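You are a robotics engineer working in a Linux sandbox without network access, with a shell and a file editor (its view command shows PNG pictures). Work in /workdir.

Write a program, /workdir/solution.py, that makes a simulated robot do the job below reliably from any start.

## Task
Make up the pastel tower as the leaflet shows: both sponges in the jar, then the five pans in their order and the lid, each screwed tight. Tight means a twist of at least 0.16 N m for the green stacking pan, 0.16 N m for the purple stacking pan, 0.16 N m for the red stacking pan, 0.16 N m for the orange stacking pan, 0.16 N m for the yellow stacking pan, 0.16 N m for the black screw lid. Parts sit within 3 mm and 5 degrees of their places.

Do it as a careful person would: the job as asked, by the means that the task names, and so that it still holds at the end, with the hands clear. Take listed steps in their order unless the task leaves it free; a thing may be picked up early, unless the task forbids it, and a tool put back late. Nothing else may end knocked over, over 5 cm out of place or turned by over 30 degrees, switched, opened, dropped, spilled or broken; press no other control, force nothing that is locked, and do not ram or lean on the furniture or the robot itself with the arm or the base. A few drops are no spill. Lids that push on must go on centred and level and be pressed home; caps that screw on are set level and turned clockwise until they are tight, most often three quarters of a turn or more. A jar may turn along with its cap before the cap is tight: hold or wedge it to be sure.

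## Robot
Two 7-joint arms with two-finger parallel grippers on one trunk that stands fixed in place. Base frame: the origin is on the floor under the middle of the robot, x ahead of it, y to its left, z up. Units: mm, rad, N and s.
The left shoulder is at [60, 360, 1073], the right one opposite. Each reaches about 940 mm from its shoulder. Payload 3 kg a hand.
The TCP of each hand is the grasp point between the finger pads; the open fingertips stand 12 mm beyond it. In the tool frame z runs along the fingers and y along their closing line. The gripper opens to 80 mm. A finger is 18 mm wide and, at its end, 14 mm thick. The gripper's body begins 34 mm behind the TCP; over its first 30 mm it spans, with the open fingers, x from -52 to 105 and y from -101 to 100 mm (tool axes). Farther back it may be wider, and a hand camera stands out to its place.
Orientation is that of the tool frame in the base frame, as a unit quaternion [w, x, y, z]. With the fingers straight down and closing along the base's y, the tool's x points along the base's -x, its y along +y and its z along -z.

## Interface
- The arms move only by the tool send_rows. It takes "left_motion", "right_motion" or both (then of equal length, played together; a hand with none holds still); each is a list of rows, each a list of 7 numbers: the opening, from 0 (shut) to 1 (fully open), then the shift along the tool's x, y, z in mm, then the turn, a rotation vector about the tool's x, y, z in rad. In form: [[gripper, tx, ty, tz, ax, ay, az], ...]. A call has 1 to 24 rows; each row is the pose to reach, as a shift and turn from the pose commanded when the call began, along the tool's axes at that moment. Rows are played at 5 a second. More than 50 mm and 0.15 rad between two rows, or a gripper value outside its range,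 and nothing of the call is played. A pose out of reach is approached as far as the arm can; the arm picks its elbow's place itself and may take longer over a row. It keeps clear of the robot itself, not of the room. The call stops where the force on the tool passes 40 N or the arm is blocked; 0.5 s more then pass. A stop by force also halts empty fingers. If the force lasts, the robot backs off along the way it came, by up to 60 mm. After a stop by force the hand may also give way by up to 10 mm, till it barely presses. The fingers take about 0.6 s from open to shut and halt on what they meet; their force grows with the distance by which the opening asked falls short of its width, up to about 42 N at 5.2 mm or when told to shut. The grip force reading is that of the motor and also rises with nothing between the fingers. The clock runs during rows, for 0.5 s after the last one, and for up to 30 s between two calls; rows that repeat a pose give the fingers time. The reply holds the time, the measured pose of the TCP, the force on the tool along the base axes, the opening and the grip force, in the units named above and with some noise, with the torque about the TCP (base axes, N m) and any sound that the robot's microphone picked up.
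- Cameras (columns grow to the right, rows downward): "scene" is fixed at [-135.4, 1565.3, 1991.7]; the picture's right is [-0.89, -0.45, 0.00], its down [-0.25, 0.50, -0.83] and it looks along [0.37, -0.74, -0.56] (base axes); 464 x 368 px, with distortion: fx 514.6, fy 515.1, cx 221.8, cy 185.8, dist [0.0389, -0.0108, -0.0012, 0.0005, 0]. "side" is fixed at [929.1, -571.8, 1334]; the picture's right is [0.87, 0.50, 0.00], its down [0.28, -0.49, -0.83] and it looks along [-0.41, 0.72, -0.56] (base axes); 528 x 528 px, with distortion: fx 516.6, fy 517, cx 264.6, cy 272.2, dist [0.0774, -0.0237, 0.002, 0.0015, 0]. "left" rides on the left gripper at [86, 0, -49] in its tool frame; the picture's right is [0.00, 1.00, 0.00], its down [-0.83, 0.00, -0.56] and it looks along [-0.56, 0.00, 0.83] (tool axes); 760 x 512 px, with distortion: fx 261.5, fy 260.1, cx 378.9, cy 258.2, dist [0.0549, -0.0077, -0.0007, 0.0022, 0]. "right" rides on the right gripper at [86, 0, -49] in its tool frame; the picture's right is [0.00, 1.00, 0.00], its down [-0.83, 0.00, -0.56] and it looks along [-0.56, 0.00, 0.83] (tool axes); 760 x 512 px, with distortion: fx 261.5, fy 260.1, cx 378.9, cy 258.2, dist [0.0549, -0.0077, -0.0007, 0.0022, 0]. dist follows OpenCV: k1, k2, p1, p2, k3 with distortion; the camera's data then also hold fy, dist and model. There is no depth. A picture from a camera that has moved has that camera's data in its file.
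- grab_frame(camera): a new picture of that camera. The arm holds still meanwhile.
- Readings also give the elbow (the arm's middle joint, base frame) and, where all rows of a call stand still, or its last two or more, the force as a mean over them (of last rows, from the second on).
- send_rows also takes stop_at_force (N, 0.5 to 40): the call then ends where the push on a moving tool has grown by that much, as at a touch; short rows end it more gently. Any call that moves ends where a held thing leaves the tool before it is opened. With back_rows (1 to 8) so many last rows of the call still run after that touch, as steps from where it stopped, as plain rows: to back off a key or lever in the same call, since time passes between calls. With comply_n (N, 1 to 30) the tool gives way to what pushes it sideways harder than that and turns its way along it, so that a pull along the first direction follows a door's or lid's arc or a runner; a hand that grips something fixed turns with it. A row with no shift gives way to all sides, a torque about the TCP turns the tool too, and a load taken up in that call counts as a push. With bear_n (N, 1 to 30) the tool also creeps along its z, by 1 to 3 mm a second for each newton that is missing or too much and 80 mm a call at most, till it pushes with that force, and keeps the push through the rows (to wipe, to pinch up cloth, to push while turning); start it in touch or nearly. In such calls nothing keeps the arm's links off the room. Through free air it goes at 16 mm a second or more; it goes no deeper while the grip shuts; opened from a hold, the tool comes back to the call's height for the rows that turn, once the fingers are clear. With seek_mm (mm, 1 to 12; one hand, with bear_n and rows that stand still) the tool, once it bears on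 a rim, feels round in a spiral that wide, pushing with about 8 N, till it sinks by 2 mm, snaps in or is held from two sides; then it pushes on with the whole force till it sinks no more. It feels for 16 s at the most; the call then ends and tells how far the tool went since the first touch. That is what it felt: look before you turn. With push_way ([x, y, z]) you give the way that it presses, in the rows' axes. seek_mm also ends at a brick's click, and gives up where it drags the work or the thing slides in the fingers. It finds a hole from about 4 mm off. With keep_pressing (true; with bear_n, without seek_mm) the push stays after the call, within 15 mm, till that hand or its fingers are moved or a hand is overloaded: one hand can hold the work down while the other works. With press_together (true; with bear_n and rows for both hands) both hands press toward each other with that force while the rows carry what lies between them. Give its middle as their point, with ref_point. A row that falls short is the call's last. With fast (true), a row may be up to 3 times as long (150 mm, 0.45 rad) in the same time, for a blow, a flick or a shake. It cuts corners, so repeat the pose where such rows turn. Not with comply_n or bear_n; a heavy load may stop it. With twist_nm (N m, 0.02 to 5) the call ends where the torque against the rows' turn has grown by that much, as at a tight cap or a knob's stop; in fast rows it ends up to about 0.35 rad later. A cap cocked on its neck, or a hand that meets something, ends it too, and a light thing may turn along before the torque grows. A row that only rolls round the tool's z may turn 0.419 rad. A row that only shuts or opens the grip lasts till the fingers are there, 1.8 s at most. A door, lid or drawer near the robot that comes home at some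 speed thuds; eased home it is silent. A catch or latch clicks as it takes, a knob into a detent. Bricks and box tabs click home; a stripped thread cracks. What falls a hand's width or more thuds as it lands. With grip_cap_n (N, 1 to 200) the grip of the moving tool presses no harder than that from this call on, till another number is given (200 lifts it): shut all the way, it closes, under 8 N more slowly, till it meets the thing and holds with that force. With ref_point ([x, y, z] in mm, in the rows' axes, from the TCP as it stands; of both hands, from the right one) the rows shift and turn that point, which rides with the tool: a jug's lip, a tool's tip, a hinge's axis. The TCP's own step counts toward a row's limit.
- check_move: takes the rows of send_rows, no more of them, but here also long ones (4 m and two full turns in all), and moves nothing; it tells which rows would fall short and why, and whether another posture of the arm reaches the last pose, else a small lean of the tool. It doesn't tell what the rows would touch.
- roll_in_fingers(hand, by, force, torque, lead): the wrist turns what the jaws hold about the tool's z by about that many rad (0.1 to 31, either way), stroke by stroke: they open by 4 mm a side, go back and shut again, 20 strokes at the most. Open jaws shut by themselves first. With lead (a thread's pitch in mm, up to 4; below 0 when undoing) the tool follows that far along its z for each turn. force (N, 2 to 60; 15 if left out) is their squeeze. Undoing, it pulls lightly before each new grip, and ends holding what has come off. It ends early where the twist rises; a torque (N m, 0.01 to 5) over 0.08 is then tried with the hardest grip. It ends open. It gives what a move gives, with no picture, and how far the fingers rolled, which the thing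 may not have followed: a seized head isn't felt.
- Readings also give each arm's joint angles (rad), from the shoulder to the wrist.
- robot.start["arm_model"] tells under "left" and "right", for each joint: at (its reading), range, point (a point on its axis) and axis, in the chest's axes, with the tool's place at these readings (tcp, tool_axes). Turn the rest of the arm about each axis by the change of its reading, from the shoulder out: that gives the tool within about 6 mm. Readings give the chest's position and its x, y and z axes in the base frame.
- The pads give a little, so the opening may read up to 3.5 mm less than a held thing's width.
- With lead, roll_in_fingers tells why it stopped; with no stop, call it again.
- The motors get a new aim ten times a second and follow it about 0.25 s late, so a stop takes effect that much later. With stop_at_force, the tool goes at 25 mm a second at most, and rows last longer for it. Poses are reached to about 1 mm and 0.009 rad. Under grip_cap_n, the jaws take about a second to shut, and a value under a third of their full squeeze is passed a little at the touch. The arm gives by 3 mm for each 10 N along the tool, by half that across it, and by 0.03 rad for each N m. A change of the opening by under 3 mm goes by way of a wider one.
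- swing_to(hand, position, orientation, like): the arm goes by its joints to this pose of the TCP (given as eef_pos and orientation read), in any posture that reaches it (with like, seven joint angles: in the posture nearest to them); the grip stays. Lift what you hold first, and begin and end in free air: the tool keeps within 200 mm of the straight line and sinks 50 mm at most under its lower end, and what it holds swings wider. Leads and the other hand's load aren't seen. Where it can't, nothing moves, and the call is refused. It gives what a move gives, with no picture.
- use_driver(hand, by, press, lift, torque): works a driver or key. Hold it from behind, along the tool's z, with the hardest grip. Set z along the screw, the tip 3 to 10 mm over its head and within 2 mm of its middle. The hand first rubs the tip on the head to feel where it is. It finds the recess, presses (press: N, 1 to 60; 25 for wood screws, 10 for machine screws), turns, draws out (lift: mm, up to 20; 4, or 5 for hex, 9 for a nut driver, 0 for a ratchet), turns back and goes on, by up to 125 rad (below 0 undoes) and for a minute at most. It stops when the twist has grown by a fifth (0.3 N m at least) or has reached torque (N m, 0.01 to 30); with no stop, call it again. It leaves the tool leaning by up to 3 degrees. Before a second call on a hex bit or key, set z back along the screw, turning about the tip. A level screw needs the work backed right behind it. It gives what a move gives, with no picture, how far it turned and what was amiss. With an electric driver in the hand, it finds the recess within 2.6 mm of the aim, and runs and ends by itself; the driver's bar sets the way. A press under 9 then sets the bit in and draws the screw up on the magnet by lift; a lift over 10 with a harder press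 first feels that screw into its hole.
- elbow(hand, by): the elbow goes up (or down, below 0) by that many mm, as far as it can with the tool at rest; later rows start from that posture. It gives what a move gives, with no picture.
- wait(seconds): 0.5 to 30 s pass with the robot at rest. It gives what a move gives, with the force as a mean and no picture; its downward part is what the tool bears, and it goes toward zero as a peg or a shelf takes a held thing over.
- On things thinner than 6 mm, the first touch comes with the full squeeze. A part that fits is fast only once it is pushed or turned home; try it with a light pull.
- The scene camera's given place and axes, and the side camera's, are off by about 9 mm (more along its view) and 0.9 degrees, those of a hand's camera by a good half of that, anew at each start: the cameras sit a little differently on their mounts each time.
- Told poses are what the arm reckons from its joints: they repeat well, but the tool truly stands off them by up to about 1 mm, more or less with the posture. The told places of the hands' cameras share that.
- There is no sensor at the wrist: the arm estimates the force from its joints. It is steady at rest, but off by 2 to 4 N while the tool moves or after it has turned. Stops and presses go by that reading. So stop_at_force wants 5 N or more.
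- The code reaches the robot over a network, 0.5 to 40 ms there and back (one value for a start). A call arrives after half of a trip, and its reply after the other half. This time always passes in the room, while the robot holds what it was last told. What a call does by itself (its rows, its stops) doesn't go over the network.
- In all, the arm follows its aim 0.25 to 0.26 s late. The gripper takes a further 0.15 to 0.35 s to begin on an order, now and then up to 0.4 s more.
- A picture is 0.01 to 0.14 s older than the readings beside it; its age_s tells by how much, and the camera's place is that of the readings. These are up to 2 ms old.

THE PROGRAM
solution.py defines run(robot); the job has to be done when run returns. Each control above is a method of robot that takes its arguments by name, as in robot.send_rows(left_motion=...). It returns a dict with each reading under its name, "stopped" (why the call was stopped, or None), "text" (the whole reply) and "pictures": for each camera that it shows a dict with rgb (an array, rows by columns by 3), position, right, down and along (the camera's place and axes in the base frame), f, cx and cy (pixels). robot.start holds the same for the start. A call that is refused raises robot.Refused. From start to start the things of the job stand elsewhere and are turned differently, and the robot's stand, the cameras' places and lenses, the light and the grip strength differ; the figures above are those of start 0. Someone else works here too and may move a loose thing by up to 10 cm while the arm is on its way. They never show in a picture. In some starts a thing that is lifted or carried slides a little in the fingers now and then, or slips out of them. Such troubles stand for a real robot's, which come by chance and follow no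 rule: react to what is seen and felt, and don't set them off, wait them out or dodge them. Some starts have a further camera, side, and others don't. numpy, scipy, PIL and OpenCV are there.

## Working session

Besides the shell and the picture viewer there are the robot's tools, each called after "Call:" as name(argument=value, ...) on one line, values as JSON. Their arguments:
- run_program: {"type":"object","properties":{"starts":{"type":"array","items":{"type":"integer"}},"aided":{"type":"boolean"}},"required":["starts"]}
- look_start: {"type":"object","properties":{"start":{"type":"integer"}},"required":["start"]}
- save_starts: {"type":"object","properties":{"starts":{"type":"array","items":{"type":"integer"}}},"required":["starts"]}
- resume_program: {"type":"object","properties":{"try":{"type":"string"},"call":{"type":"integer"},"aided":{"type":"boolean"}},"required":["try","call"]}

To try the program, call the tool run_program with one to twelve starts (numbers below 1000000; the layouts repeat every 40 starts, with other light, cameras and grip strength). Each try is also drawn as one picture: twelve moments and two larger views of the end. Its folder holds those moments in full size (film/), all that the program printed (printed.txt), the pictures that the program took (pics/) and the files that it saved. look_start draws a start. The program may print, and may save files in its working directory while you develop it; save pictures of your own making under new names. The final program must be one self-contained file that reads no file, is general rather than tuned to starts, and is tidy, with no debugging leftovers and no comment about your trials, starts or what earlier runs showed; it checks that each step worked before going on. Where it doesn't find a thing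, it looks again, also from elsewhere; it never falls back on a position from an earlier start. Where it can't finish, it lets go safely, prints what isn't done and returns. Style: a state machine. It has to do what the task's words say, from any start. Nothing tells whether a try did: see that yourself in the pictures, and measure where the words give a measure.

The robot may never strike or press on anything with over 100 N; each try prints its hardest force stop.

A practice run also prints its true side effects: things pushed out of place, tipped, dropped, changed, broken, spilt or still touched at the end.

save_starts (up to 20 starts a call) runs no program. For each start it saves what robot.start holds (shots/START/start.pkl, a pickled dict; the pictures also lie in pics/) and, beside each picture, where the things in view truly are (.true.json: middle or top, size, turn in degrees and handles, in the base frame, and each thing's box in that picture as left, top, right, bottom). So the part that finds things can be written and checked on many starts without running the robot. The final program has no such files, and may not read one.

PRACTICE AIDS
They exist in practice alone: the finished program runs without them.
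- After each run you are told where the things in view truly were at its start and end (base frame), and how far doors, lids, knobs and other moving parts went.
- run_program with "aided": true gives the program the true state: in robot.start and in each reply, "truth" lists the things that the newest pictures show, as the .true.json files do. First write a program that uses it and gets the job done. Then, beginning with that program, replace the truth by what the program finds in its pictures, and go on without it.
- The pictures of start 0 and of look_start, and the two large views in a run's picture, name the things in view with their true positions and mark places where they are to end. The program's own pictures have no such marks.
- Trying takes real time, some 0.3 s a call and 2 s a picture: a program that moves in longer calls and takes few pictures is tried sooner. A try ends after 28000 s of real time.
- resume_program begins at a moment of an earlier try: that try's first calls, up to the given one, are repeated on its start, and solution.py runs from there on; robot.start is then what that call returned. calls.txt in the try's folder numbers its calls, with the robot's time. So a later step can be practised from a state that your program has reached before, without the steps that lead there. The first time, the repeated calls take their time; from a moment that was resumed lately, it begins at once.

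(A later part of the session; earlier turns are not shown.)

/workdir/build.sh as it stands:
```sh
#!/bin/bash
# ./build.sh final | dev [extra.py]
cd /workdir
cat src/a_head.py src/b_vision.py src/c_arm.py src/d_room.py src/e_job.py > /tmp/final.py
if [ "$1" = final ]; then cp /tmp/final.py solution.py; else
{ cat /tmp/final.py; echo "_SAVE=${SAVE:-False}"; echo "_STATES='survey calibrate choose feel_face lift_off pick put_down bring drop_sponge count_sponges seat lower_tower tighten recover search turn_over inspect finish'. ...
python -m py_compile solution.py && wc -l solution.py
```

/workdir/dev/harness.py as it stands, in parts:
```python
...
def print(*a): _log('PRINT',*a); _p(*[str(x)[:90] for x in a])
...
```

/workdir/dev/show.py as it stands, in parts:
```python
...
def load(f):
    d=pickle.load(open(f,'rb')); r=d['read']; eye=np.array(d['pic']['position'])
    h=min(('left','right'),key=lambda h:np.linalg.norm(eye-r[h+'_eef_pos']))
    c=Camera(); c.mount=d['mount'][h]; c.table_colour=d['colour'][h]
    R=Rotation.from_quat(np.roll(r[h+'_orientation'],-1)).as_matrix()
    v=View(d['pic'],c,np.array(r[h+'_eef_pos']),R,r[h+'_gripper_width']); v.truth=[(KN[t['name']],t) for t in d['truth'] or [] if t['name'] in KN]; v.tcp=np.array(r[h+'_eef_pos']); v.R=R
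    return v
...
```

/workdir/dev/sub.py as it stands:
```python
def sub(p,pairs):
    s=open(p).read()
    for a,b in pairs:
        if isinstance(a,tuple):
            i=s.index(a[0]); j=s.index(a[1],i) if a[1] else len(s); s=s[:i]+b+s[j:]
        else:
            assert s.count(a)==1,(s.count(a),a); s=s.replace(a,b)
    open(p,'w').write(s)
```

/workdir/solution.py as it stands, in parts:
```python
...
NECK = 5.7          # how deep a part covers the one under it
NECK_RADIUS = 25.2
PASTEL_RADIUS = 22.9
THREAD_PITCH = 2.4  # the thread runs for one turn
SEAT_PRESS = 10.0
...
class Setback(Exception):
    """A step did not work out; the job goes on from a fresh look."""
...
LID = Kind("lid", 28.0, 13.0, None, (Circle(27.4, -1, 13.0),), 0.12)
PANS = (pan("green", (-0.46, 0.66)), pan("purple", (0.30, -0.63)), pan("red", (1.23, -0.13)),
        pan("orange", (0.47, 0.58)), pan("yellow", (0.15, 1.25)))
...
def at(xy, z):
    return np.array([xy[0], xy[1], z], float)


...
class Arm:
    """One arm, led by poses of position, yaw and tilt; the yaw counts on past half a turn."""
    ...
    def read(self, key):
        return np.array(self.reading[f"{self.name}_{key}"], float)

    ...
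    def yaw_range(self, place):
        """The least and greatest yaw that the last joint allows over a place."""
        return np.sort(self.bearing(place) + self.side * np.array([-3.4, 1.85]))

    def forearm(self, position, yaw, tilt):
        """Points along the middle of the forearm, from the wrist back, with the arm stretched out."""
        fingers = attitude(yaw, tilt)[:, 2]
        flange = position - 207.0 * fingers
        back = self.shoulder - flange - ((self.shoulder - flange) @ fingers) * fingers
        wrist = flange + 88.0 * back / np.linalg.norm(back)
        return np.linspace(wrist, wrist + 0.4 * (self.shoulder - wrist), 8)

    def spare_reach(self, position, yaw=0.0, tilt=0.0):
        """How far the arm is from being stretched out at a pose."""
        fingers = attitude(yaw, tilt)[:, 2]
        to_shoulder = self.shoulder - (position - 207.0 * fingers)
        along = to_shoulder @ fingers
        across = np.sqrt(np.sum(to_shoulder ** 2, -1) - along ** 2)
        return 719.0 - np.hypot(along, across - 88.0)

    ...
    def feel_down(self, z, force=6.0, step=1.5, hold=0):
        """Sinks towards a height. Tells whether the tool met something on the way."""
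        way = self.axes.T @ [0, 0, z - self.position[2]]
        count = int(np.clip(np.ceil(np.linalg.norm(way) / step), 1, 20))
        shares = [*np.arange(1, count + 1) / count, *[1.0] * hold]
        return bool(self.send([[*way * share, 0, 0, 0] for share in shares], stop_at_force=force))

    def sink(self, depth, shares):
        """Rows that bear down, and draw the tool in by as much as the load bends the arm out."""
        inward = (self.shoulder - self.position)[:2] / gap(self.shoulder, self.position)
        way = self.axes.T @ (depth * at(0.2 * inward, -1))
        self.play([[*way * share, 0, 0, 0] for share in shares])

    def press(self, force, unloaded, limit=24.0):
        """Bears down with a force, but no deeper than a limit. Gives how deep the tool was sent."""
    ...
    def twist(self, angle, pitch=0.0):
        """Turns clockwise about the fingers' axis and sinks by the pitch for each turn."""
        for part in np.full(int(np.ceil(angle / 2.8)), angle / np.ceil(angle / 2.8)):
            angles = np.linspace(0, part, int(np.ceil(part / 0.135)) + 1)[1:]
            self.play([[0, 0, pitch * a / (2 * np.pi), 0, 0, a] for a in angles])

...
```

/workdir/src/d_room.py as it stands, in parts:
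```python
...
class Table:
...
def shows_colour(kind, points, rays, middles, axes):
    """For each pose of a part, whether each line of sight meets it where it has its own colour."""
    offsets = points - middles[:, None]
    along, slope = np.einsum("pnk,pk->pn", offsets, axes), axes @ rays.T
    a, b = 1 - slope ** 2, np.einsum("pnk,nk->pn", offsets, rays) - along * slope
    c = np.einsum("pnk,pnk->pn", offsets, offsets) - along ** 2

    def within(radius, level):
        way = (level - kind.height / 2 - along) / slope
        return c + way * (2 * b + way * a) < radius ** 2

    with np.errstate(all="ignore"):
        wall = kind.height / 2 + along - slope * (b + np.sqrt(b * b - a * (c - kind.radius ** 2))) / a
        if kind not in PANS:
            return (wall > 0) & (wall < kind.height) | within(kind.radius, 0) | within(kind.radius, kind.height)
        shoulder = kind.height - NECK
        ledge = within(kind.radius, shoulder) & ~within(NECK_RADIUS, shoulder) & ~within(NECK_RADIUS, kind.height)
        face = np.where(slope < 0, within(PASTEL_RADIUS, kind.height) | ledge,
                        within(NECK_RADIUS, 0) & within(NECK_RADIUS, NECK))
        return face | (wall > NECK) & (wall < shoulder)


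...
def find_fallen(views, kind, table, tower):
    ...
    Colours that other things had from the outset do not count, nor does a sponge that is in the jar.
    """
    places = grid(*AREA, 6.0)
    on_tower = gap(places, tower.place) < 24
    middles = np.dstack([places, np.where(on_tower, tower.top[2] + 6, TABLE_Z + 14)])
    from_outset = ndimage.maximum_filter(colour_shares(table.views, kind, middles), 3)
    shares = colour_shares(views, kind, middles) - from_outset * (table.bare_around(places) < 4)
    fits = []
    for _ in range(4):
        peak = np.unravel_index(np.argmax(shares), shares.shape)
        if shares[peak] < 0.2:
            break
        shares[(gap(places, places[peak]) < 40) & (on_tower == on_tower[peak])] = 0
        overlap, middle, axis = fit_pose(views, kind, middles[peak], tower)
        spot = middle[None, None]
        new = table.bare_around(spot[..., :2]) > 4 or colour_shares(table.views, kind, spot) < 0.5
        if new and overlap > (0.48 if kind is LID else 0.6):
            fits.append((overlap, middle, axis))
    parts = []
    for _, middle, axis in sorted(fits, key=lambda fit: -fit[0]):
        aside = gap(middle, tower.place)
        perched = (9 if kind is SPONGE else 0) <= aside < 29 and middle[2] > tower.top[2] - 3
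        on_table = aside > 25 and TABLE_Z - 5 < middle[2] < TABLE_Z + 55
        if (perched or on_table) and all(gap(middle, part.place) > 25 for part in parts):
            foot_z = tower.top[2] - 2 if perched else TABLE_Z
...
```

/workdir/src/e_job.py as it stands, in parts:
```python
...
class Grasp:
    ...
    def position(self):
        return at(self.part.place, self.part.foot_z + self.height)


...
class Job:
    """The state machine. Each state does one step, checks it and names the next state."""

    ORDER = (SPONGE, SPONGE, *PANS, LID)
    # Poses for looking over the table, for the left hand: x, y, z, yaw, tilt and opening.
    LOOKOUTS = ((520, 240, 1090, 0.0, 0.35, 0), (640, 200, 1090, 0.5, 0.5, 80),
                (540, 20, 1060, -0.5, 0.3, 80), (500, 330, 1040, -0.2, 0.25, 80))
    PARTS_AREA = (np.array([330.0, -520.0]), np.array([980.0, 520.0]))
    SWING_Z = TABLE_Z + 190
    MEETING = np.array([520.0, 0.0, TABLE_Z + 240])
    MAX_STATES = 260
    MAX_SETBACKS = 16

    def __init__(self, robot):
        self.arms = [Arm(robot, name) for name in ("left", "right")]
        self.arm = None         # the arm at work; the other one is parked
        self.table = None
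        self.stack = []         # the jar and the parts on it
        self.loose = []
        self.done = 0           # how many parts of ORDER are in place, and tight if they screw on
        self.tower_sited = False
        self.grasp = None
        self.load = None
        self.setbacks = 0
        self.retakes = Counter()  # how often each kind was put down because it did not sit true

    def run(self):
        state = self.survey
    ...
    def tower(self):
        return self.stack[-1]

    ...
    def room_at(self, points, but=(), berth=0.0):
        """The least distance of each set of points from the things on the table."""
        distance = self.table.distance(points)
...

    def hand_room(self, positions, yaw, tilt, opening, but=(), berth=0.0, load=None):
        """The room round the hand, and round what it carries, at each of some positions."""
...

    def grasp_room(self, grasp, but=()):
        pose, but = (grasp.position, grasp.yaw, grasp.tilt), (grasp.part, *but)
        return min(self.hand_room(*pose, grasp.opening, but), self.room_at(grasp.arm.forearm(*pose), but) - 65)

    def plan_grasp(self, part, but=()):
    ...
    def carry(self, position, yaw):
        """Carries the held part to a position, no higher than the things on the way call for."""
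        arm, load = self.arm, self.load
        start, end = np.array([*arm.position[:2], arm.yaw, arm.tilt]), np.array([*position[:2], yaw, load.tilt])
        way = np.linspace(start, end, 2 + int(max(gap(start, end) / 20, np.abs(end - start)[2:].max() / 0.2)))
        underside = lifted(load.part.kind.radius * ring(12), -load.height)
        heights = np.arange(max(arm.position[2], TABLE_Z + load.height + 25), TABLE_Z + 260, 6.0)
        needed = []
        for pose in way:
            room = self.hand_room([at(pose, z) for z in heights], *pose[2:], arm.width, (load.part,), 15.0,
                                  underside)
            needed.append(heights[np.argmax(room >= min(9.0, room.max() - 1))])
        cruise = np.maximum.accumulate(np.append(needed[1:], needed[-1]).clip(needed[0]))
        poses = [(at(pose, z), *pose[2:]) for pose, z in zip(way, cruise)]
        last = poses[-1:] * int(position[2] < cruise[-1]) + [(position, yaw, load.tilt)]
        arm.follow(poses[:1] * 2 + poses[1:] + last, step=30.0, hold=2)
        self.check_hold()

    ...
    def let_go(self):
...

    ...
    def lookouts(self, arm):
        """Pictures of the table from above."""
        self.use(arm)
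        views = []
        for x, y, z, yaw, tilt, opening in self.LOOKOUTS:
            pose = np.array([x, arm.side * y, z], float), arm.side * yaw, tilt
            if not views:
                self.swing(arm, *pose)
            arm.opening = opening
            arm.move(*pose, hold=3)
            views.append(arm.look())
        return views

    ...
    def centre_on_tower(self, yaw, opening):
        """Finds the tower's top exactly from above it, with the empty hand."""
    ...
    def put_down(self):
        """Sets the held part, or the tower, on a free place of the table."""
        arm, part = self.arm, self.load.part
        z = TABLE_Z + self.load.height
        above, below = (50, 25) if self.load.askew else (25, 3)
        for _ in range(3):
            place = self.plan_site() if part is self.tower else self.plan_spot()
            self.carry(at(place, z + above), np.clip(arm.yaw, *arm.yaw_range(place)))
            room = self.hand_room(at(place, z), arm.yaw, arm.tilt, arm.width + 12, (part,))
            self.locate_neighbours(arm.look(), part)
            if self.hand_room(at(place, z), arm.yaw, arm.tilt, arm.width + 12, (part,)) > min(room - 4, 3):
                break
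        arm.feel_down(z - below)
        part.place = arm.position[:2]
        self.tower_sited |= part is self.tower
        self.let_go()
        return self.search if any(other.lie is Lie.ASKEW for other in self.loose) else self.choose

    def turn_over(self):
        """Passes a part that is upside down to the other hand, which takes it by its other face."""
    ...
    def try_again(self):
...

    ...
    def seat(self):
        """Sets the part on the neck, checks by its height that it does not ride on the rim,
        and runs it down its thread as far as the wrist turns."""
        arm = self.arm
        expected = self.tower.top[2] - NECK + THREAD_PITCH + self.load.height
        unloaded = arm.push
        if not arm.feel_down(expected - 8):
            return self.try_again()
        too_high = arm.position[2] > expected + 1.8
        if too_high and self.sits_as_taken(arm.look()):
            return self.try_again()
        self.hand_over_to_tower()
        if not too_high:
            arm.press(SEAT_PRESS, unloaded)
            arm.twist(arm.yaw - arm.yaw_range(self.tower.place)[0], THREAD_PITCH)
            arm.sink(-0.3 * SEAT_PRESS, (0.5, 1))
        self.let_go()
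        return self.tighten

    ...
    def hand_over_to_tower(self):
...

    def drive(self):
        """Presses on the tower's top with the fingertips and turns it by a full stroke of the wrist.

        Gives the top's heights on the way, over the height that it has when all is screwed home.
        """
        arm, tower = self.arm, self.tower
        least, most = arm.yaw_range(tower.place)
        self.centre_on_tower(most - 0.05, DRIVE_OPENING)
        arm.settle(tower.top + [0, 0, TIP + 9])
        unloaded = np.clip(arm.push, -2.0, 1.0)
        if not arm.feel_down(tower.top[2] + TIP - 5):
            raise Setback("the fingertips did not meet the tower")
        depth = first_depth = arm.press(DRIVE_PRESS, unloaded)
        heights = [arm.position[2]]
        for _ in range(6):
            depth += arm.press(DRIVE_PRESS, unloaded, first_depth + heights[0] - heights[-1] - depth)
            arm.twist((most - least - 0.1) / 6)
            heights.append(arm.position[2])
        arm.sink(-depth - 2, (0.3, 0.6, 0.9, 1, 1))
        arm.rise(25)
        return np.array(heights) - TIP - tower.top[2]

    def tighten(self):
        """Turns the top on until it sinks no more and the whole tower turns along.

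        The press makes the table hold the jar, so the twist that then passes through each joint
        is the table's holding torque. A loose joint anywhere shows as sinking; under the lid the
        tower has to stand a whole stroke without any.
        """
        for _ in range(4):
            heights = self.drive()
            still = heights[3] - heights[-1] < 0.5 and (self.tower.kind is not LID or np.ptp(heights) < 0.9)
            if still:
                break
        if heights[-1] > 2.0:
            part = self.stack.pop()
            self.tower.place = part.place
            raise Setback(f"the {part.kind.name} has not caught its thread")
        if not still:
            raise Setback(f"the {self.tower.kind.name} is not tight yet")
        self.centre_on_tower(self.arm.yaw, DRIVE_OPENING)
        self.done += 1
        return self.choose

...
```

```bash
cd /workdir; python - <<'E'
exec(open('dev/sub.py').read())
sub('src/d_room.py',[('overlap > (0.48 if kind is LID else 0.6)','overlap > 0.6'),
(('''        if kind not in PANS:
            return (wall''','''        return face |'''),'''        if kind not in PANS:
            faces = within(kind.radius, 0) | within(kind.radius, kind.height)
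            return faces | (wall > 0) & (wall < kind.height)
        shoulder = kind.height - NECK
        behind_neck = within(NECK_RADIUS, shoulder) | within(NECK_RADIUS, kind.height)
        top = within(PASTEL_RADIUS, kind.height) | within(kind.radius, shoulder) & ~behind_neck
        face = np.where(slope < 0, top, within(NECK_RADIUS, 0) & within(NECK_RADIUS, NECK))
''')])
sub('src/e_job.py',[
('''        return min(self.hand_room(*pose, grasp.opening, but), self.room_at(grasp.arm.forearm(*pose), but) - 65)
''','''        forearm_room = self.room_at(grasp.arm.forearm(*pose), but) - 65
        return min(self.hand_room(*pose, grasp.opening, but), forearm_room)
'''),
('''        start, end = np.array([*arm.position[:2], arm.yaw, arm.tilt]), np.array([*position[:2], yaw, load.tilt])
''','''        start, end = np.array([[*arm.position[:2], arm.yaw, arm.tilt], [*position[:2], yaw, load.tilt]])
'''),
('''        self.retakes = Counter()  # how often each kind was put down because it did not sit true
''','''        self.retakes = Counter()      # how often each kind was put down because it did not sit true
        self.tightenings = Counter()  # how often the tightening of each kind was begun
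'''),
('''    PARTS_AREA =''','''    LOOKOUT_SHIFTS = ((0, 0), (0, 0), (-50, 70), (-30, -50))  # taken in turn, setback by setback
    PARTS_AREA ='''),
('''        views = []
        for x, y, z, yaw, tilt, opening in self.LOOKOUTS:
            pose = np.array([x, arm.side * y, z], float), arm.side * yaw, tilt
''','''        views, shift = [], self.LOOKOUT_SHIFTS[self.setbacks % len(self.LOOKOUT_SHIFTS)]
        for *place, z, yaw, tilt, opening in self.LOOKOUTS:
            pose = at(np.add(place, shift) * [1, arm.side], z), arm.side * yaw, tilt
'''),
(('''        if not arm.feel_down(expected - 8):''','''        self.let_go()
        return self.tighten

    def lower_tower'''),'''        if not arm.feel_down(expected - 8) or arm.position[2] > expected + 1.8:
            return self.try_again()
        self.hand_over_to_tower()
        arm.press(SEAT_PRESS, unloaded)
        arm.twist(arm.yaw - arm.yaw_range(self.tower.place)[0], THREAD_PITCH)
        arm.sink(-0.3 * SEAT_PRESS, (0.5, 1))
'''),
('''    def drive(self):''','''    def take_back_top(self, why):
        """Counts the tower's top as a part that has fallen there, to be lifted off and seated anew."""
        part = self.stack.pop()
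        self.tower.place = part.place
        raise Setback(f"the {part.kind.name} {why}")

    def drive(self):'''),
(('''        for _ in range(4):
            heights = self.drive()''','''        self.centre_on_tower(self.arm.yaw'''),'''        kind = self.tower.kind
        self.tightenings[kind] += 1
        if self.tightenings[kind] % 4 == 0:
            self.take_back_top("cannot be tightened as it sits")
        for _ in range(4):
            heights = self.drive()
            still = heights[3] - heights[-1] < 0.5 and (kind is not LID or np.ptp(heights) < 0.9)
            if still:
                break
        if heights[-1] > 2.0:
            self.take_back_top("has not caught its thread")
        if not still:
            raise Setback(f"the {kind.name} is not tight yet")
''')])
E
./build.sh final; awk 'length>110{print FILENAME": "FNR": "length}' src/*.py; python dev/fall.py | head -8; python - <<'E'
import numpy as np
exec(open('/workdir/solution.py').read())
class R: start={}
a=Arm(R,'left')
for sh in Job.LOOKOUT_SHIFTS[1:]:
    print([round(float(a.spare_reach(at(np.add(p[:2],sh),p[2]),p[3],p[4]))) for p in Job.LOOKOUTS])
E
sed -n '/def seat/,/def recover/p' src/e_job.py | sed -n '/"""Sets the part/,$p' | head -30
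```

```text
1404 solution.py
odd 8
  sponge 1.4s [0.93, 0.94, 0.42, 0.38] FLAT ov0.94 err[ 0.6 -0.3  1. ] tilt4/0 ; FLAT ov0.93 err[0.  0.6 0.5] tilt5/0
  green  1.5s [0.83, 0.75, 0.7, 0.86] FLAT ov0.86 err[ 1.  -2.6  0.3] tilt178/0
  purple 0.5s [0.86] FLAT ov0.86 err[0.2 0.  1.1] tilt178/180
  red pa 0.5s [0.88] FLAT ov0.88 err[-0.   0.5  0.6] tilt178/180
  orange 0.5s [0.78] FLAT ov0.78 err[ 0.4 -0.4  0.6] tilt178/180
  yellow 1.1s [0.86, 0.87, 0.8] ASKEW ov0.87 err[-1.4 -2.4  0.4] tilt132/50
  lid    1.2s [0.94, 0.42, 0.28, 0.37] FLAT ov0.94 err[-0.2 -0.2 -1.1] tilt2/180
[199, 82, 116, 271]
[251, 133, 190, 316]
[213, 101, 110, 291]
        """Sets the part on the neck, checks by its height that it does not ride on the rim,
        and runs it down its thread as far as the wrist turns."""
        arm = self.arm
        expected = self.tower.top[2] - NECK + THREAD_PITCH + self.load.height
        unloaded = arm.push
        if not arm.feel_down(expected - 8) or arm.position[2] > expected + 1.8:
            return self.try_again()
        self.hand_over_to_tower()
        arm.press(SEAT_PRESS, unloaded)
        arm.twist(arm.yaw - arm.yaw_range(self.tower.place)[0], THREAD_PITCH)
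        arm.sink(-0.3 * SEAT_PRESS, (0.5, 1))
        self.let_go()
        return self.tighten

    def lower_tower(self):
        """Sets down a tower that came up with the held part, whose thread had caught after all."""
        arm = self.arm
        touched = arm.feel_down(self.tower.top[2] - NECK + self.load.height - 8, step=3.0)
        if not touched:
            raise Setback("the tower is not where it was")
        self.hand_over_to_tower()
        self.let_go()
        return self.tighten

    def hand_over_to_tower(self):
        part, self.load = self.load.part, None
        self.loose.remove(part)
        self.stack.append(Part(part.kind, self.arm.position[:2], self.tower.top[2] - NECK))

    def take_back_top(self, why):
```

Call:
run_program(starts=[72,73,74,75,76,77,78,79,42,56,46,48])

```text
start 72: the program ran to its end; ended at 815 s after 476 calls; force stops 0; side effects: none; picture: runs/024_start72/film.png
truly, at the start (base frame, mm): sponge jar middle [576.0, 204.0, 757.0], turned 29.0 degrees; round tinting sponge middle [467.0, 161.0, 747.0], turned 88.0 degrees; round tinting sponge middle [624.0, -117.0, 747.0], turned 44.0 degrees; green stacking pan middle [602.0, -203.0, 750.0], turned 132.0 degrees; purple stacking pan middle [588.0, 112.0, 750.0], turned -1.0 degrees; red stacking pan middle [530.0, -95.0, 750.0], turned -179.0 degrees; orange stacking pan middle [565.0, -6.0, 750.0], turned 121.0 degrees; yellow stacking pan middle [726.0, 240.0, 750.0], turned 164.0 degrees; black screw lid middle [718.0, -82.0, 746.0], turned 14.0 degrees; small petal middle [492.0, 400.0, 772.0], turned 0.0 degrees; crepe leaf middle [614.0, 415.0, 770.0], turned 0.0 degrees; small petal middle [492.0, 450.0, 772.0], turned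 0.0 degrees; small petal middle [492.0, 500.0, 772.0], turned 0.0 degrees; crepe leaf middle [614.0, 485.0, 770.0], turned 0.0 degrees; petal drying bar middle [588.0, 450.0, 750.0], turned -90.0 degrees; petal drying bar middle [478.0, 500.0, 750.0], turned -90.0 degrees
truly, at the end (base frame, mm): sponge jar middle [705.0, 34.0, 757.0], turned 109.0 degrees; round tinting sponge middle [705.0, 34.0, 751.0], turned 168.0 degrees; round tinting sponge middle [705.0, 35.0, 765.0], turned 124.0 degrees; green stacking pan middle [705.0, 34.0, 778.0], turned -140.0 degrees; purple stacking pan middle [705.0, 34.0, 792.0], turned 146.0 degrees; red stacking pan middle [705.0, 34.0, 806.0], turned 134.0 degrees; orange stacking pan middle [705.0, 34.0, 820.0], turned 137.0 degrees; yellow stacking pan middle [705.0, 34.0, 834.0], turned -55.0 degrees; black screw lid middle [705.0, 34.0, 845.0], turned -43.0 degrees; small petal middle [492.0, 450.0, 772.0], turned 0.0 degrees; small petal middle [492.0, 400.0, 772.0], turned 0.0 degrees; small petal middle [492.0, 500.0, 772.0], turned 0.0 degrees; small petal middle [492.0, 550.0, 772.0], turned 0.0 degrees; petal drying bar middle [478.0, 500.0, 750.0], turned -90.0 degrees; small petal middle [492.0, 600.0, 772.0], turned 0.0 degrees; crepe leaf middle [614.0, 415.0, 770.0], turned 0.0 degrees
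Setback in pick: the lid is not where it was
The tower is made up.

start 73: the program ran to its end; ended at 649 s after 376 calls; force stops 0; side effects: none; picture: runs/024_start73/film.png
truly, at the start (base frame, mm): sponge jar middle [747.0, -176.0, 757.0], turned -138.0 degrees; round tinting sponge middle [681.0, -73.0, 747.0], turned -178.0 degrees; round tinting sponge middle [647.0, 101.0, 747.0], turned 73.0 degrees; green stacking pan middle [601.0, -71.0, 750.0], turned 97.0 degrees; purple stacking pan middle [778.0, 228.0, 750.0], turned -159.0 degrees; red stacking pan middle [574.0, -160.0, 750.0], turned -9.0 degrees; orange stacking pan middle [640.0, 203.0, 750.0], turned -112.0 degrees; yellow stacking pan middle [764.0, 107.0, 750.0], turned 9.0 degrees; black screw lid middle [786.0, -72.0, 746.0], turned 62.0 degrees; small petal middle [542.0, 400.0, 772.0], turned 0.0 degrees; small petal middle [542.0, 450.0, 772.0], turned 0.0 degrees; crepe leaf middle [664.0, 415.0, 770.0], turned 0.0 degrees; small petal middle [542.0, 500.0, 772.0], turned 0.0 degrees; petal drying bar middle [638.0, 450.0, 750.0], turned -90.0 degrees; petal drying bar middle [528.0, 500.0, 750.0], turned -90.0 degrees; crepe leaf middle [664.0, 485.0, 770.0], turned 0.0 degrees
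truly, at the end (base frame, mm): sponge jar middle [566.0, 66.0, 757.0], turned 72.0 degrees; round tinting sponge middle [567.0, 67.0, 751.0], turned 28.0 degrees; round tinting sponge middle [569.0, 67.0, 765.0], turned -82.0 degrees; green stacking pan middle [566.0, 66.0, 778.0], turned -47.0 degrees; purple stacking pan middle [566.0, 66.0, 792.0], turned -176.0 degrees; red stacking pan middle [566.0, 66.0, 806.0], turned 139.0 degrees; orange stacking pan middle [566.0, 66.0, 820.0], turned 164.0 degrees; yellow stacking pan middle [566.0, 66.0, 834.0], turned 87.0 degrees; black screw lid middle [566.0, 66.0, 845.0], turned 51.0 degrees; small petal middle [542.0, 450.0, 772.0], turned 0.0 degrees; small petal middle [542.0, 400.0, 772.0], turned 0.0 degrees; small petal middle [542.0, 500.0, 772.0], turned 0.0 degrees; small petal middle [542.0, 550.0, 772.0], turned 0.0 degrees; petal drying bar middle [528.0, 500.0, 750.0], turned -90.0 degrees; small petal middle [542.0, 600.0, 772.0], turned 0.0 degrees; crepe leaf middle [664.0, 415.0, 770.0], turned 0.0 degrees
The tower is made up.

start 74: the program ran to its end; ended at 688 s after 399 calls; force stops 0; side effects: none; picture: runs/024_start74/film.png
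truly, at the start (base frame, mm): sponge jar middle [694.0, 121.0, 757.0], turned -172.0 degrees; round tinting sponge middle [701.0, -202.0, 747.0], turned 39.0 degrees; round tinting sponge middle [607.0, -78.0, 747.0], turned -137.0 degrees; green stacking pan middle [618.0, -278.0, 750.0], turned 147.0 degrees; purple stacking pan middle [583.0, 63.0, 750.0], turned 161.0 degrees; red stacking pan middle [475.0, -213.0, 750.0], turned 112.0 degrees; orange stacking pan middle [539.0, 145.0, 750.0], turned -7.0 degrees; yellow stacking pan middle [624.0, 226.0, 750.0], turned 142.0 degrees; black screw lid middle [709.0, -281.0, 746.0], turned -68.0 degrees; small petal middle [492.0, 350.0, 772.0], turned 0.0 degrees; crepe leaf middle [614.0, 365.0, 770.0], turned 0.0 degrees; small petal middle [492.0, 400.0, 772.0], turned 0.0 degrees; petal drying bar middle [588.0, 400.0, 750.0], turned -90.0 degrees; small petal middle [492.0, 450.0, 772.0], turned 0.0 degrees; crepe leaf middle [614.0, 435.0, 770.0], turned 0.0 degrees; petal drying bar middle [478.0, 450.0, 750.0], turned -90.0 degrees
truly, at the end (base frame, mm): sponge jar middle [680.0, -60.0, 757.0], turned 147.0 degrees; round tinting sponge middle [680.0, -58.0, 765.0], turned -6.0 degrees; round tinting sponge middle [679.0, -60.0, 751.0], turned -180.0 degrees; green stacking pan middle [680.0, -60.0, 778.0], turned 106.0 degrees; purple stacking pan middle [680.0, -60.0, 792.0], turned -117.0 degrees; red stacking pan middle [680.0, -60.0, 806.0], turned -2.0 degrees; orange stacking pan middle [680.0, -60.0, 820.0], turned 2.0 degrees; yellow stacking pan middle [680.0, -60.0, 834.0], turned -44.0 degrees; black screw lid middle [680.0, -60.0, 845.0], turned -74.0 degrees; small petal middle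 [492.0, 450.0, 772.0], turned 0.0 degrees; small petal middle [492.0, 400.0, 772.0], turned 0.0 degrees; small petal middle [492.0, 500.0, 772.0], turned 0.0 degrees; small petal middle [492.0, 350.0, 772.0], turned 0.0 degrees; small petal middle [492.0, 550.0, 772.0], turned 0.0 degrees; petal drying bar middle [478.0, 450.0, 750.0], turned -90.0 degrees; crepe leaf middle [614.0, 435.0, 770.0], turned 0.0 degrees
The tower is made up.

start 75: the program ran to its end; ended at 853 s after 492 calls; force stops 0; side effects: none; picture: runs/024_start75/film.png
truly, at the start (base frame, mm): sponge jar middle [729.0, -221.0, 757.0], turned -34.0 degrees; round tinting sponge middle [552.0, 203.0, 747.0], turned -52.0 degrees; round tinting sponge middle [453.0, 114.0, 747.0], turned -37.0 degrees; green stacking pan middle [520.0, -67.0, 750.0], turned 166.0 degrees; purple stacking pan middle [549.0, 54.0, 750.0], turned -158.0 degrees; red stacking pan middle [679.0, -58.0, 750.0], turned -107.0 degrees; orange stacking pan middle [669.0, 66.0, 750.0], turned -38.0 degrees; yellow stacking pan middle [456.0, 17.0, 750.0], turned -19.0 degrees; black screw lid middle [530.0, -149.0, 746.0], turned 14.0 degrees; small petal middle [492.0, 350.0, 772.0], turned 0.0 degrees; crepe leaf middle [614.0, 365.0, 770.0], turned 0.0 degrees; small petal middle [492.0, 400.0, 772.0], turned 0.0 degrees; crepe leaf middle [614.0, 435.0, 770.0], turned 0.0 degrees; petal drying bar middle [588.0, 400.0, 750.0], turned -90.0 degrees; small petal middle [492.0, 450.0, 772.0], turned 0.0 degrees; petal drying bar middle [478.0, 450.0, 750.0], turned -90.0 degrees
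truly, at the end (base frame, mm): sponge jar middle [618.0, 171.0, 757.0], turned -58.0 degrees; round tinting sponge middle [617.0, 172.0, 765.0], turned -80.0 degrees; round tinting sponge middle [618.0, 172.0, 751.0], turned -59.0 degrees; green stacking pan middle [618.0, 171.0, 778.0], turned 152.0 degrees; purple stacking pan middle [618.0, 171.0, 792.0], turned -44.0 degrees; red stacking pan middle [618.0, 171.0, 806.0], turned 172.0 degrees; orange stacking pan middle [618.0, 171.0, 820.0], turned -61.0 degrees; yellow stacking pan middle [618.0, 171.0, 834.0], turned 100.0 degrees; black screw lid middle [618.0, 171.0, 845.0], turned -53.0 degrees; small petal middle [492.0, 450.0, 772.0], turned 0.0 degrees; small petal middle [492.0, 500.0, 772.0], turned 0.0 degrees; small petal middle [492.0, 400.0, 772.0], turned 0.0 degrees; small petal middle [492.0, 550.0, 772.0], turned 0.0 degrees; small petal middle [492.0, 350.0, 772.0], turned 0.0 degrees; petal drying bar middle [478.0, 450.0, 750.0], turned -90.0 degrees; crepe leaf middle [614.0, 435.0, 770.0], turned 0.0 degrees
Setback in bring: stopped in row 22 (right hand): the held thing left the tool; the commanded pose is now the measured one
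Setback in feel_face: the lid is not where it was
The tower is made up.

start 76: the program ran to its end; ended at 773 s after 455 calls; force stops 0; side effects: none; picture: runs/024_start76/film.png
truly, at the start (base frame, mm): sponge jar middle [746.0, 183.0, 757.0], turned 39.0 degrees; round tinting sponge middle [517.0, -175.0, 747.0], turned -20.0 degrees; round tinting sponge middle [558.0, -250.0, 747.0], turned 92.0 degrees; green stacking pan middle [786.0, -97.0, 750.0], turned -137.0 degrees; purple stacking pan middle [571.0, 99.0, 750.0], turned 154.0 degrees; red stacking pan middle [640.0, -147.0, 750.0], turned -148.0 degrees; orange stacking pan middle [632.0, 212.0, 750.0], turned 23.0 degrees; yellow stacking pan middle [722.0, 74.0, 750.0], turned -53.0 degrees; black screw lid middle [680.0, -49.0, 746.0], turned 143.0 degrees; small petal middle [542.0, 350.0, 772.0], turned 0.0 degrees; crepe leaf middle [664.0, 365.0, 770.0], turned 0.0 degrees; small petal middle [542.0, 400.0, 772.0], turned 0.0 degrees; crepe leaf middle [664.0, 435.0, 770.0], turned 0.0 degrees; small petal middle [542.0, 450.0, 772.0], turned 0.0 degrees; petal drying bar middle [638.0, 400.0, 750.0], turned -90.0 degrees; small petal middle [542.0, 500.0, 772.0], turned 0.0 degrees
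truly, at the end (base frame, mm): sponge jar middle [530.0, -52.0, 757.0], turned -70.0 degrees; round tinting sponge middle [530.0, -51.0, 765.0], turned -131.0 degrees; round tinting sponge middle [530.0, -52.0, 751.0], turned -18.0 degrees; green stacking pan middle [530.0, -52.0, 778.0], turned 115.0 degrees; purple stacking pan middle [530.0, -52.0, 792.0], turned 168.0 degrees; red stacking pan middle [530.0, -52.0, 806.0], turned 41.0 degrees; orange stacking pan middle [530.0, -52.0, 820.0], turned -30.0 degrees; yellow stacking pan middle [530.0, -52.0, 834.0], turned 71.0 degrees; black screw lid middle [530.0, -52.0, 845.0], turned 90.0 degrees; small petal middle [542.0, 450.0, 772.0], turned 0.0 degrees; small petal middle [542.0, 400.0, 772.0], turned 0.0 degrees; small petal middle [542.0, 500.0, 772.0], turned 0.0 degrees; small petal middle [542.0, 350.0, 772.0], turned 0.0 degrees; small petal middle [542.0, 550.0, 772.0], turned 0.0 degrees; petal drying bar middle [528.0, 450.0, 750.0], turned -90.0 degrees; crepe leaf middle [664.0, 435.0, 770.0], turned 0.0 degrees
Setback in bring: stopped in row 17 (left hand): the held thing left the tool; the commanded pose is now the measured one
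The orange pan does not sit true in the fingers; it is taken afresh.
The yellow pan does not sit true in the fingers; it is taken afresh.
The tower is made up.

start 77: the program ran to its end; ended at 712 s after 410 calls; force stops 0; side effects: none; picture: runs/024_start77/film.png
truly, at the start (base frame, mm): sponge jar middle [700.0, -114.0, 757.0], turned 163.0 degrees; round tinting sponge middle [503.0, 131.0, 747.0], turned -128.0 degrees; round tinting sponge middle [482.0, -116.0, 747.0], turned -3.0 degrees; green stacking pan middle [730.0, -218.0, 750.0], turned 14.0 degrees; purple stacking pan middle [750.0, 280.0, 750.0], turned 12.0 degrees; red stacking pan middle [582.0, -152.0, 750.0], turned 1.0 degrees; orange stacking pan middle [799.0, 111.0, 750.0], turned -10.0 degrees; yellow stacking pan middle [694.0, 1.0, 750.0], turned 172.0 degrees; black screw lid middle [539.0, 3.0, 746.0], turned 72.0 degrees; small petal middle [542.0, 400.0, 772.0], turned 0.0 degrees; crepe leaf middle [664.0, 415.0, 770.0], turned 0.0 degrees; small petal middle [542.0, 450.0, 772.0], turned 0.0 degrees; petal drying bar middle [638.0, 450.0, 750.0], turned -90.0 degrees; crepe leaf middle [664.0, 485.0, 770.0], turned 0.0 degrees; small petal middle [542.0, 500.0, 772.0], turned 0.0 degrees; petal drying bar middle [528.0, 500.0, 750.0], turned -90.0 degrees
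truly, at the end (base frame, mm): sponge jar middle [636.0, 137.0, 757.0], turned 65.0 degrees; round tinting sponge middle [636.0, 137.0, 751.0], turned 134.0 degrees; round tinting sponge middle [636.0, 138.0, 765.0], turned -101.0 degrees; green stacking pan middle [636.0, 137.0, 778.0], turned -77.0 degrees; purple stacking pan middle [636.0, 137.0, 792.0], turned 48.0 degrees; red stacking pan middle [636.0, 137.0, 806.0], turned -169.0 degrees; orange stacking pan middle [636.0, 137.0, 820.0], turned -52.0 degrees; yellow stacking pan middle [636.0, 137.0, 834.0], turned -70.0 degrees; black screw lid middle [636.0, 137.0, 845.0], turned -14.0 degrees; small petal middle [542.0, 450.0, 772.0], turned 0.0 degrees; small petal middle [542.0, 400.0, 772.0], turned 0.0 degrees; small petal middle [542.0, 500.0, 772.0], turned 0.0 degrees; small petal middle [542.0, 550.0, 772.0], turned 0.0 degrees; petal drying bar middle [528.0, 500.0, 750.0], turned -90.0 degrees; small petal middle [542.0, 600.0, 772.0], turned 0.0 degrees; crepe leaf middle [664.0, 415.0, 770.0], turned 0.0 degrees
The tower is made up.

start 78: the program ran to its end; ended at 765 s after 443 calls; force stops 0; side effects: none; picture: runs/024_start78/film.png
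truly, at the start (base frame, mm): sponge jar middle [699.0, -281.0, 757.0], turned 108.0 degrees; round tinting sponge middle [586.0, -53.0, 747.0], turned 19.0 degrees; round tinting sponge middle [438.0, -181.0, 747.0], turned 20.0 degrees; green stacking pan middle [467.0, -328.0, 750.0], turned 144.0 degrees; purple stacking pan middle [562.0, 49.0, 750.0], turned 19.0 degrees; red stacking pan middle [526.0, -170.0, 750.0], turned 65.0 degrees; orange stacking pan middle [631.0, 146.0, 750.0], turned -126.0 degrees; yellow stacking pan middle [704.0, 16.0, 750.0], turned -172.0 degrees; black screw lid middle [746.0, -83.0, 746.0], turned -70.0 degrees; crepe leaf middle [614.0, 315.0, 770.0], turned 0.0 degrees; small petal middle [492.0, 300.0, 772.0], turned 0.0 degrees; small petal middle [492.0, 350.0, 772.0], turned 0.0 degrees; crepe leaf middle [614.0, 385.0, 770.0], turned 0.0 degrees; petal drying bar middle [588.0, 350.0, 750.0], turned -90.0 degrees; small petal middle [492.0, 400.0, 772.0], turned 0.0 degrees; petal drying bar middle [478.0, 400.0, 750.0], turned -90.0 degrees
truly, at the end (base frame, mm): sponge jar middle [512.0, -23.0, 757.0], turned 16.0 degrees; round tinting sponge middle [512.0, -22.0, 765.0], turned -73.0 degrees; round tinting sponge middle [512.0, -23.0, 751.0], turned -71.0 degrees; green stacking pan middle [512.0, -23.0, 778.0], turned 52.0 degrees; purple stacking pan middle [512.0, -23.0, 792.0], turned 42.0 degrees; red stacking pan middle [512.0, -23.0, 806.0], turned -96.0 degrees; orange stacking pan middle [512.0, -23.0, 820.0], turned -173.0 degrees; yellow stacking pan middle [512.0, -23.0, 834.0], turned -41.0 degrees; black screw lid middle [512.0, -23.0, 845.0], turned -17.0 degrees; small petal middle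 [492.0, 450.0, 772.0], turned 0.0 degrees; small petal middle [492.0, 400.0, 772.0], turned 0.0 degrees; small petal middle [492.0, 500.0, 772.0], turned 0.0 degrees; small petal middle [492.0, 350.0, 772.0], turned 0.0 degrees; petal drying bar middle [478.0, 400.0, 750.0], turned -90.0 degrees; small petal middle [492.0, 300.0, 772.0], turned 0.0 degrees; crepe leaf middle [614.0, 385.0, 770.0], turned 0.0 degrees
The orange pan does not sit true in the fingers; it is taken afresh.
Setback in put_down: the orange pan is not rightly in the hand
The tower is made up.

start 79: the program ran to its end; ended at 752 s after 432 calls; force stops 0; side effects: none; picture: runs/024_start79/film.png
truly, at the start (base frame, mm): sponge jar middle [676.0, -64.0, 757.0], turned -92.0 degrees; round tinting sponge middle [584.0, 133.0, 747.0], turned 169.0 degrees; round tinting sponge middle [494.0, 91.0, 747.0], turned -20.0 degrees; green stacking pan middle [597.0, -229.0, 750.0], turned 72.0 degrees; purple stacking pan middle [784.0, -60.0, 750.0], turned 13.0 degrees; red stacking pan middle [503.0, -160.0, 750.0], turned 119.0 degrees; orange stacking pan middle [761.0, 163.0, 750.0], turned -78.0 degrees; yellow stacking pan middle [621.0, 46.0, 750.0], turned -33.0 degrees; black screw lid middle [516.0, -28.0, 746.0], turned -89.0 degrees; crepe leaf middle [664.0, 365.0, 770.0], turned 0.0 degrees; small petal middle [542.0, 350.0, 772.0], turned 0.0 degrees; small petal middle [542.0, 400.0, 772.0], turned 0.0 degrees; crepe leaf middle [664.0, 435.0, 770.0], turned 0.0 degrees; petal drying bar middle [638.0, 400.0, 750.0], turned -90.0 degrees; small petal middle [542.0, 450.0, 772.0], turned 0.0 degrees; petal drying bar middle [528.0, 450.0,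 750.0], turned -90.0 degrees
truly, at the end (base frame, mm): sponge jar middle [652.0, -111.0, 757.0], turned -92.0 degrees; round tinting sponge middle [650.0, -112.0, 765.0], turned 168.0 degrees; round tinting sponge middle [651.0, -111.0, 751.0], turned -21.0 degrees; green stacking pan middle [652.0, -111.0, 778.0], turned 82.0 degrees; purple stacking pan middle [652.0, -111.0, 792.0], turned -102.0 degrees; red stacking pan middle [652.0, -111.0, 806.0], turned 15.0 degrees; orange stacking pan middle [652.0, -111.0, 820.0], turned -60.0 degrees; yellow stacking pan middle [652.0, -111.0, 834.0], turned 98.0 degrees; black screw lid middle [652.0, -111.0, 845.0], turned -144.0 degrees; small petal middle [542.0, 450.0, 772.0], turned 0.0 degrees; small petal middle [542.0, 500.0, 772.0], turned 0.0 degrees; small petal middle [542.0, 400.0, 772.0], turned 0.0 degrees; small petal middle [542.0, 550.0, 772.0], turned 0.0 degrees; small petal middle [542.0, 350.0, 772.0], turned 0.0 degrees; petal drying bar middle [528.0, 450.0, 750.0], turned -90.0 degrees; crepe leaf middle [664.0, 435.0, 770.0], turned 0.0 degrees
The tower is made up.

start 42: the program ran to its end; ended at 753 s after 433 calls; force stops 0; side effects: none; picture: runs/024_start42/film.png
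truly, at the start (base frame, mm): sponge jar middle [653.0, -169.0, 757.0], turned -26.0 degrees; round tinting sponge middle [832.0, -49.0, 747.0], turned 180.0 degrees; round tinting sponge middle [660.0, 67.0, 747.0], turned -19.0 degrees; green stacking pan middle [786.0, -367.0, 750.0], turned -10.0 degrees; purple stacking pan middle [569.0, -116.0, 750.0], turned 176.0 degrees; red stacking pan middle [651.0, -276.0, 750.0], turned -25.0 degrees; orange stacking pan middle [787.0, -261.0, 750.0], turned -62.0 degrees; yellow stacking pan middle [775.0, 33.0, 750.0], turned -38.0 degrees; black screw lid middle [634.0, -392.0, 746.0], turned 155.0 degrees; small petal middle [592.0, 250.0, 772.0], turned 0.0 degrees; crepe leaf middle [714.0, 265.0, 770.0], turned 0.0 degrees; small petal middle [592.0, 300.0, 772.0], turned 0.0 degrees; small petal middle [592.0, 350.0, 772.0], turned 0.0 degrees; petal drying bar middle [688.0, 300.0, 750.0], turned -90.0 degrees; crepe leaf middle [714.0, 335.0, 770.0], turned 0.0 degrees; petal drying bar middle [578.0, 350.0, 750.0], turned -90.0 degrees
truly, at the end (base frame, mm): sponge jar middle [583.0, 38.0, 757.0], turned -30.0 degrees; round tinting sponge middle [583.0, 40.0, 751.0], turned 175.0 degrees; round tinting sponge middle [583.0, 40.0, 765.0], turned -25.0 degrees; green stacking pan middle [583.0, 38.0, 778.0], turned -12.0 degrees; purple stacking pan middle [583.0, 38.0, 792.0], turned -64.0 degrees; red stacking pan middle [583.0, 38.0, 806.0], turned -141.0 degrees; orange stacking pan middle [583.0, 38.0, 820.0], turned -52.0 degrees; yellow stacking pan middle [583.0, 38.0, 834.0], turned 109.0 degrees; black screw lid middle [583.0, 38.0, 845.0], turned 103.0 degrees; small petal middle [592.0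, 450.0, 772.0], turned 0.0 degrees; small petal middle [592.0, 400.0, 772.0], turned 0.0 degrees; small petal middle [592.0, 350.0, 772.0], turned 0.0 degrees; small petal middle [592.0, 300.0, 772.0], turned 0.0 degrees; petal drying bar middle [578.0, 350.0, 750.0], turned -90.0 degrees; small petal middle [592.0, 250.0, 772.0], turned 0.0 degrees; crepe leaf middle [714.0, 335.0, 770.0], turned 0.0 degrees
The tower is made up.

start 56: the program ran to its end; ended at 730 s after 419 calls; force stops 0; side effects: none; picture: runs/024_start56/film.png
truly, at the start (base frame, mm): sponge jar middle [483.0, -123.0, 757.0], turned -115.0 degrees; round tinting sponge middle [468.0, -15.0, 747.0], turned -169.0 degrees; round tinting sponge middle [576.0, -304.0, 747.0], turned -91.0 degrees; green stacking pan middle [591.0, -148.0, 750.0], turned -53.0 degrees; purple stacking pan middle [686.0, -43.0, 750.0], turned 103.0 degrees; red stacking pan middle [580.0, -10.0, 750.0], turned 92.0 degrees; orange stacking pan middle [723.0, 197.0, 750.0], turned -31.0 degrees; yellow stacking pan middle [636.0, 137.0, 750.0], turned 87.0 degrees; black screw lid middle [751.0, -181.0, 746.0], turned -155.0 degrees; small petal middle [492.0, 350.0, 772.0], turned 0.0 degrees; crepe leaf middle [614.0, 365.0, 770.0], turned 0.0 degrees; small petal middle [492.0, 400.0, 772.0], turned 0.0 degrees; petal drying bar middle [588.0, 400.0, 750.0], turned -90.0 degrees; crepe leaf middle [614.0, 435.0, 770.0], turned 0.0 degrees; small petal middle [492.0, 450.0, 772.0], turned 0.0 degrees
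truly, at the end (base frame, mm): sponge jar middle [529.0, 92.0, 757.0], turned -73.0 degrees; round tinting sponge middle [528.0, 91.0, 765.0], turned -127.0 degrees; round tinting sponge middle [528.0, 92.0, 751.0], turned -50.0 degrees; green stacking pan middle [529.0, 92.0, 778.0], turned -5.0 degrees; purple stacking pan middle [529.0, 92.0, 792.0], turned -148.0 degrees; red stacking pan middle [529.0, 92.0, 806.0], turned -39.0 degrees; orange stacking pan middle [529.0, 92.0, 820.0], turned -34.0 degrees; yellow stacking pan middle [529.0, 92.0, 834.0], turned -114.0 degrees; black screw lid middle [529.0, 92.0, 845.0], turned -149.0 degrees; small petal middle [492.0, 450.0, 772.0], turned 0.0 degrees; small petal middle [492.0, 500.0, 772.0], turned 0.0 degrees; small petal middle [492.0, 400.0, 772.0], turned 0.0 degrees; small petal middle [492.0, 550.0, 772.0], turned 0.0 degrees; small petal middle [492.0, 350.0, 772.0], turned 0.0 degrees; petal drying bar middle [478.0, 450.0, 750.0], turned -90.0 degrees; crepe leaf middle [614.0, 435.0, 770.0], turned 0.0 degrees
The tower is made up.

start 46: the program ran to its end; ended at 649 s after 378 calls; force stops 0; side effects: none; picture: runs/024_start46/film.png
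truly, at the start (base frame, mm): sponge jar middle [762.0, -81.0, 757.0], turned 59.0 degrees; round tinting sponge middle [668.0, -123.0, 747.0], turned -86.0 degrees; round tinting sponge middle [579.0, -95.0, 747.0], turned -168.0 degrees; green stacking pan middle [670.0, -38.0, 750.0], turned -23.0 degrees; purple stacking pan middle [504.0, -28.0, 750.0], turned 89.0 degrees; red stacking pan middle [521.0, 155.0, 750.0], turned 94.0 degrees; orange stacking pan middle [671.0, 79.0, 750.0], turned -81.0 degrees; yellow stacking pan middle [709.0, 200.0, 750.0], turned -150.0 degrees; black screw lid middle [779.0, 39.0, 746.0], turned 48.0 degrees; small petal middle [542.0, 400.0, 772.0], turned 0.0 degrees; small petal middle [542.0, 450.0, 772.0], turned 0.0 degrees; crepe leaf middle [664.0, 415.0, 770.0], turned 0.0 degrees; small petal middle [542.0, 500.0, 772.0], turned 0.0 degrees; petal drying bar middle [638.0, 450.0, 750.0], turned -90.0 degrees; crepe leaf middle [664.0, 485.0, 770.0], turned 0.0 degrees; petal drying bar middle [528.0, 500.0, 750.0], turned -90.0 degrees
truly, at the end (base frame, mm): sponge jar middle [592.0, -177.0, 757.0], turned 169.0 degrees; round tinting sponge middle [592.0, -178.0, 751.0], turned -57.0 degrees; green stacking pan middle [592.0, -177.0, 778.0], turned 97.0 degrees; purple stacking pan middle [592.0, -177.0, 792.0], turned -27.0 degrees; red stacking pan middle [592.0, -177.0, 806.0], turned 101.0 degrees; orange stacking pan middle [592.0, -177.0, 820.0], turned 104.0 degrees; yellow stacking pan middle [592.0, -177.0, 834.0], turned -140.0 degrees; black screw lid middle [592.0, -177.0, 845.0], turned -122.0 degrees; small petal middle [542.0, 450.0, 772.0], turned 0.0 degrees; small petal middle [542.0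, 500.0, 772.0], turned 0.0 degrees; small petal middle [542.0, 400.0, 772.0], turned 0.0 degrees; small petal middle [542.0, 550.0, 772.0], turned 0.0 degrees; petal drying bar middle [528.0, 500.0, 750.0], turned -90.0 degrees; small petal middle [542.0, 600.0, 772.0], turned 0.0 degrees; crepe leaf middle [664.0, 485.0, 770.0], turned 0.0 degrees; crepe leaf middle [664.0, 415.0, 770.0], turned 0.0 degrees
The tower is made up.

start 48: the program ran to its end; ended at 878 s after 499 calls; force stops 0; side effects: none; picture: runs/024_start48/film.png
truly, at the start (base frame, mm): sponge jar middle [631.0, 299.0, 757.0], turned 73.0 degrees; round tinting sponge middle [649.0, -171.0, 747.0], turned -156.0 degrees; round tinting sponge middle [496.0, -140.0, 747.0], turned -28.0 degrees; green stacking pan middle [608.0, 52.0, 750.0], turned 7.0 degrees; purple stacking pan middle [438.0, -10.0, 750.0], turned 172.0 degrees; red stacking pan middle [573.0, -46.0, 750.0], turned 145.0 degrees; orange stacking pan middle [508.0, 97.0, 750.0], turned 84.0 degrees; yellow stacking pan middle [672.0, 148.0, 750.0], turned 172.0 degrees; black screw lid middle [678.0, -99.0, 746.0], turned 81.0 degrees; small petal middle [442.0, 450.0, 772.0], turned 0.0 degrees; crepe leaf middle [564.0, 465.0, 770.0], turned 0.0 degrees; small petal middle [442.0, 500.0, 772.0], turned 0.0 degrees; petal drying bar middle [538.0, 500.0, 750.0], turned -90.0 degrees; small petal middle [442.0, 550.0, 772.0], turned 0.0 degrees; crepe leaf middle [564.0, 535.0, 770.0], turned 0.0 degrees; petal drying bar middle [428.0, 550.0, 750.0], turned -90.0 degrees
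truly, at the end (base frame, mm): sponge jar middle [566.0, -180.0, 757.0], turned -104.0 degrees; round tinting sponge middle [566.0, -179.0, 765.0], turned 26.0 degrees; round tinting sponge middle [566.0, -179.0, 751.0], turned 158.0 degrees; green stacking pan middle [566.0, -180.0, 778.0], turned -167.0 degrees; purple stacking pan middle [566.0, -180.0, 792.0], turned -19.0 degrees; red stacking pan middle [566.0, -180.0, 806.0], turned 13.0 degrees; orange stacking pan middle [566.0, -180.0, 820.0], turned 98.0 degrees; yellow stacking pan middle [566.0, -180.0, 834.0], turned -61.0 degrees; black screw lid middle [566.0, -180.0, 845.0], turned 36.0 degrees; small petal middle [442.0, 450.0, 772.0], turned 0.0 degrees; small petal middle [442.0, 500.0, 772.0], turned 0.0 degrees; small petal middle [442.0, 550.0, 772.0], turned 0.0 degrees; small petal middle [442.0, 600.0, 772.0], turned 0.0 degrees; crepe leaf middle [564.0, 465.0, 770.0], turned 0.0 degrees; petal drying bar middle [428.0, 550.0, 750.0], turned -90.0 degrees; crepe leaf middle [564.0, 535.0, 770.0], turned 0.0 degrees
The tower is made up.
```

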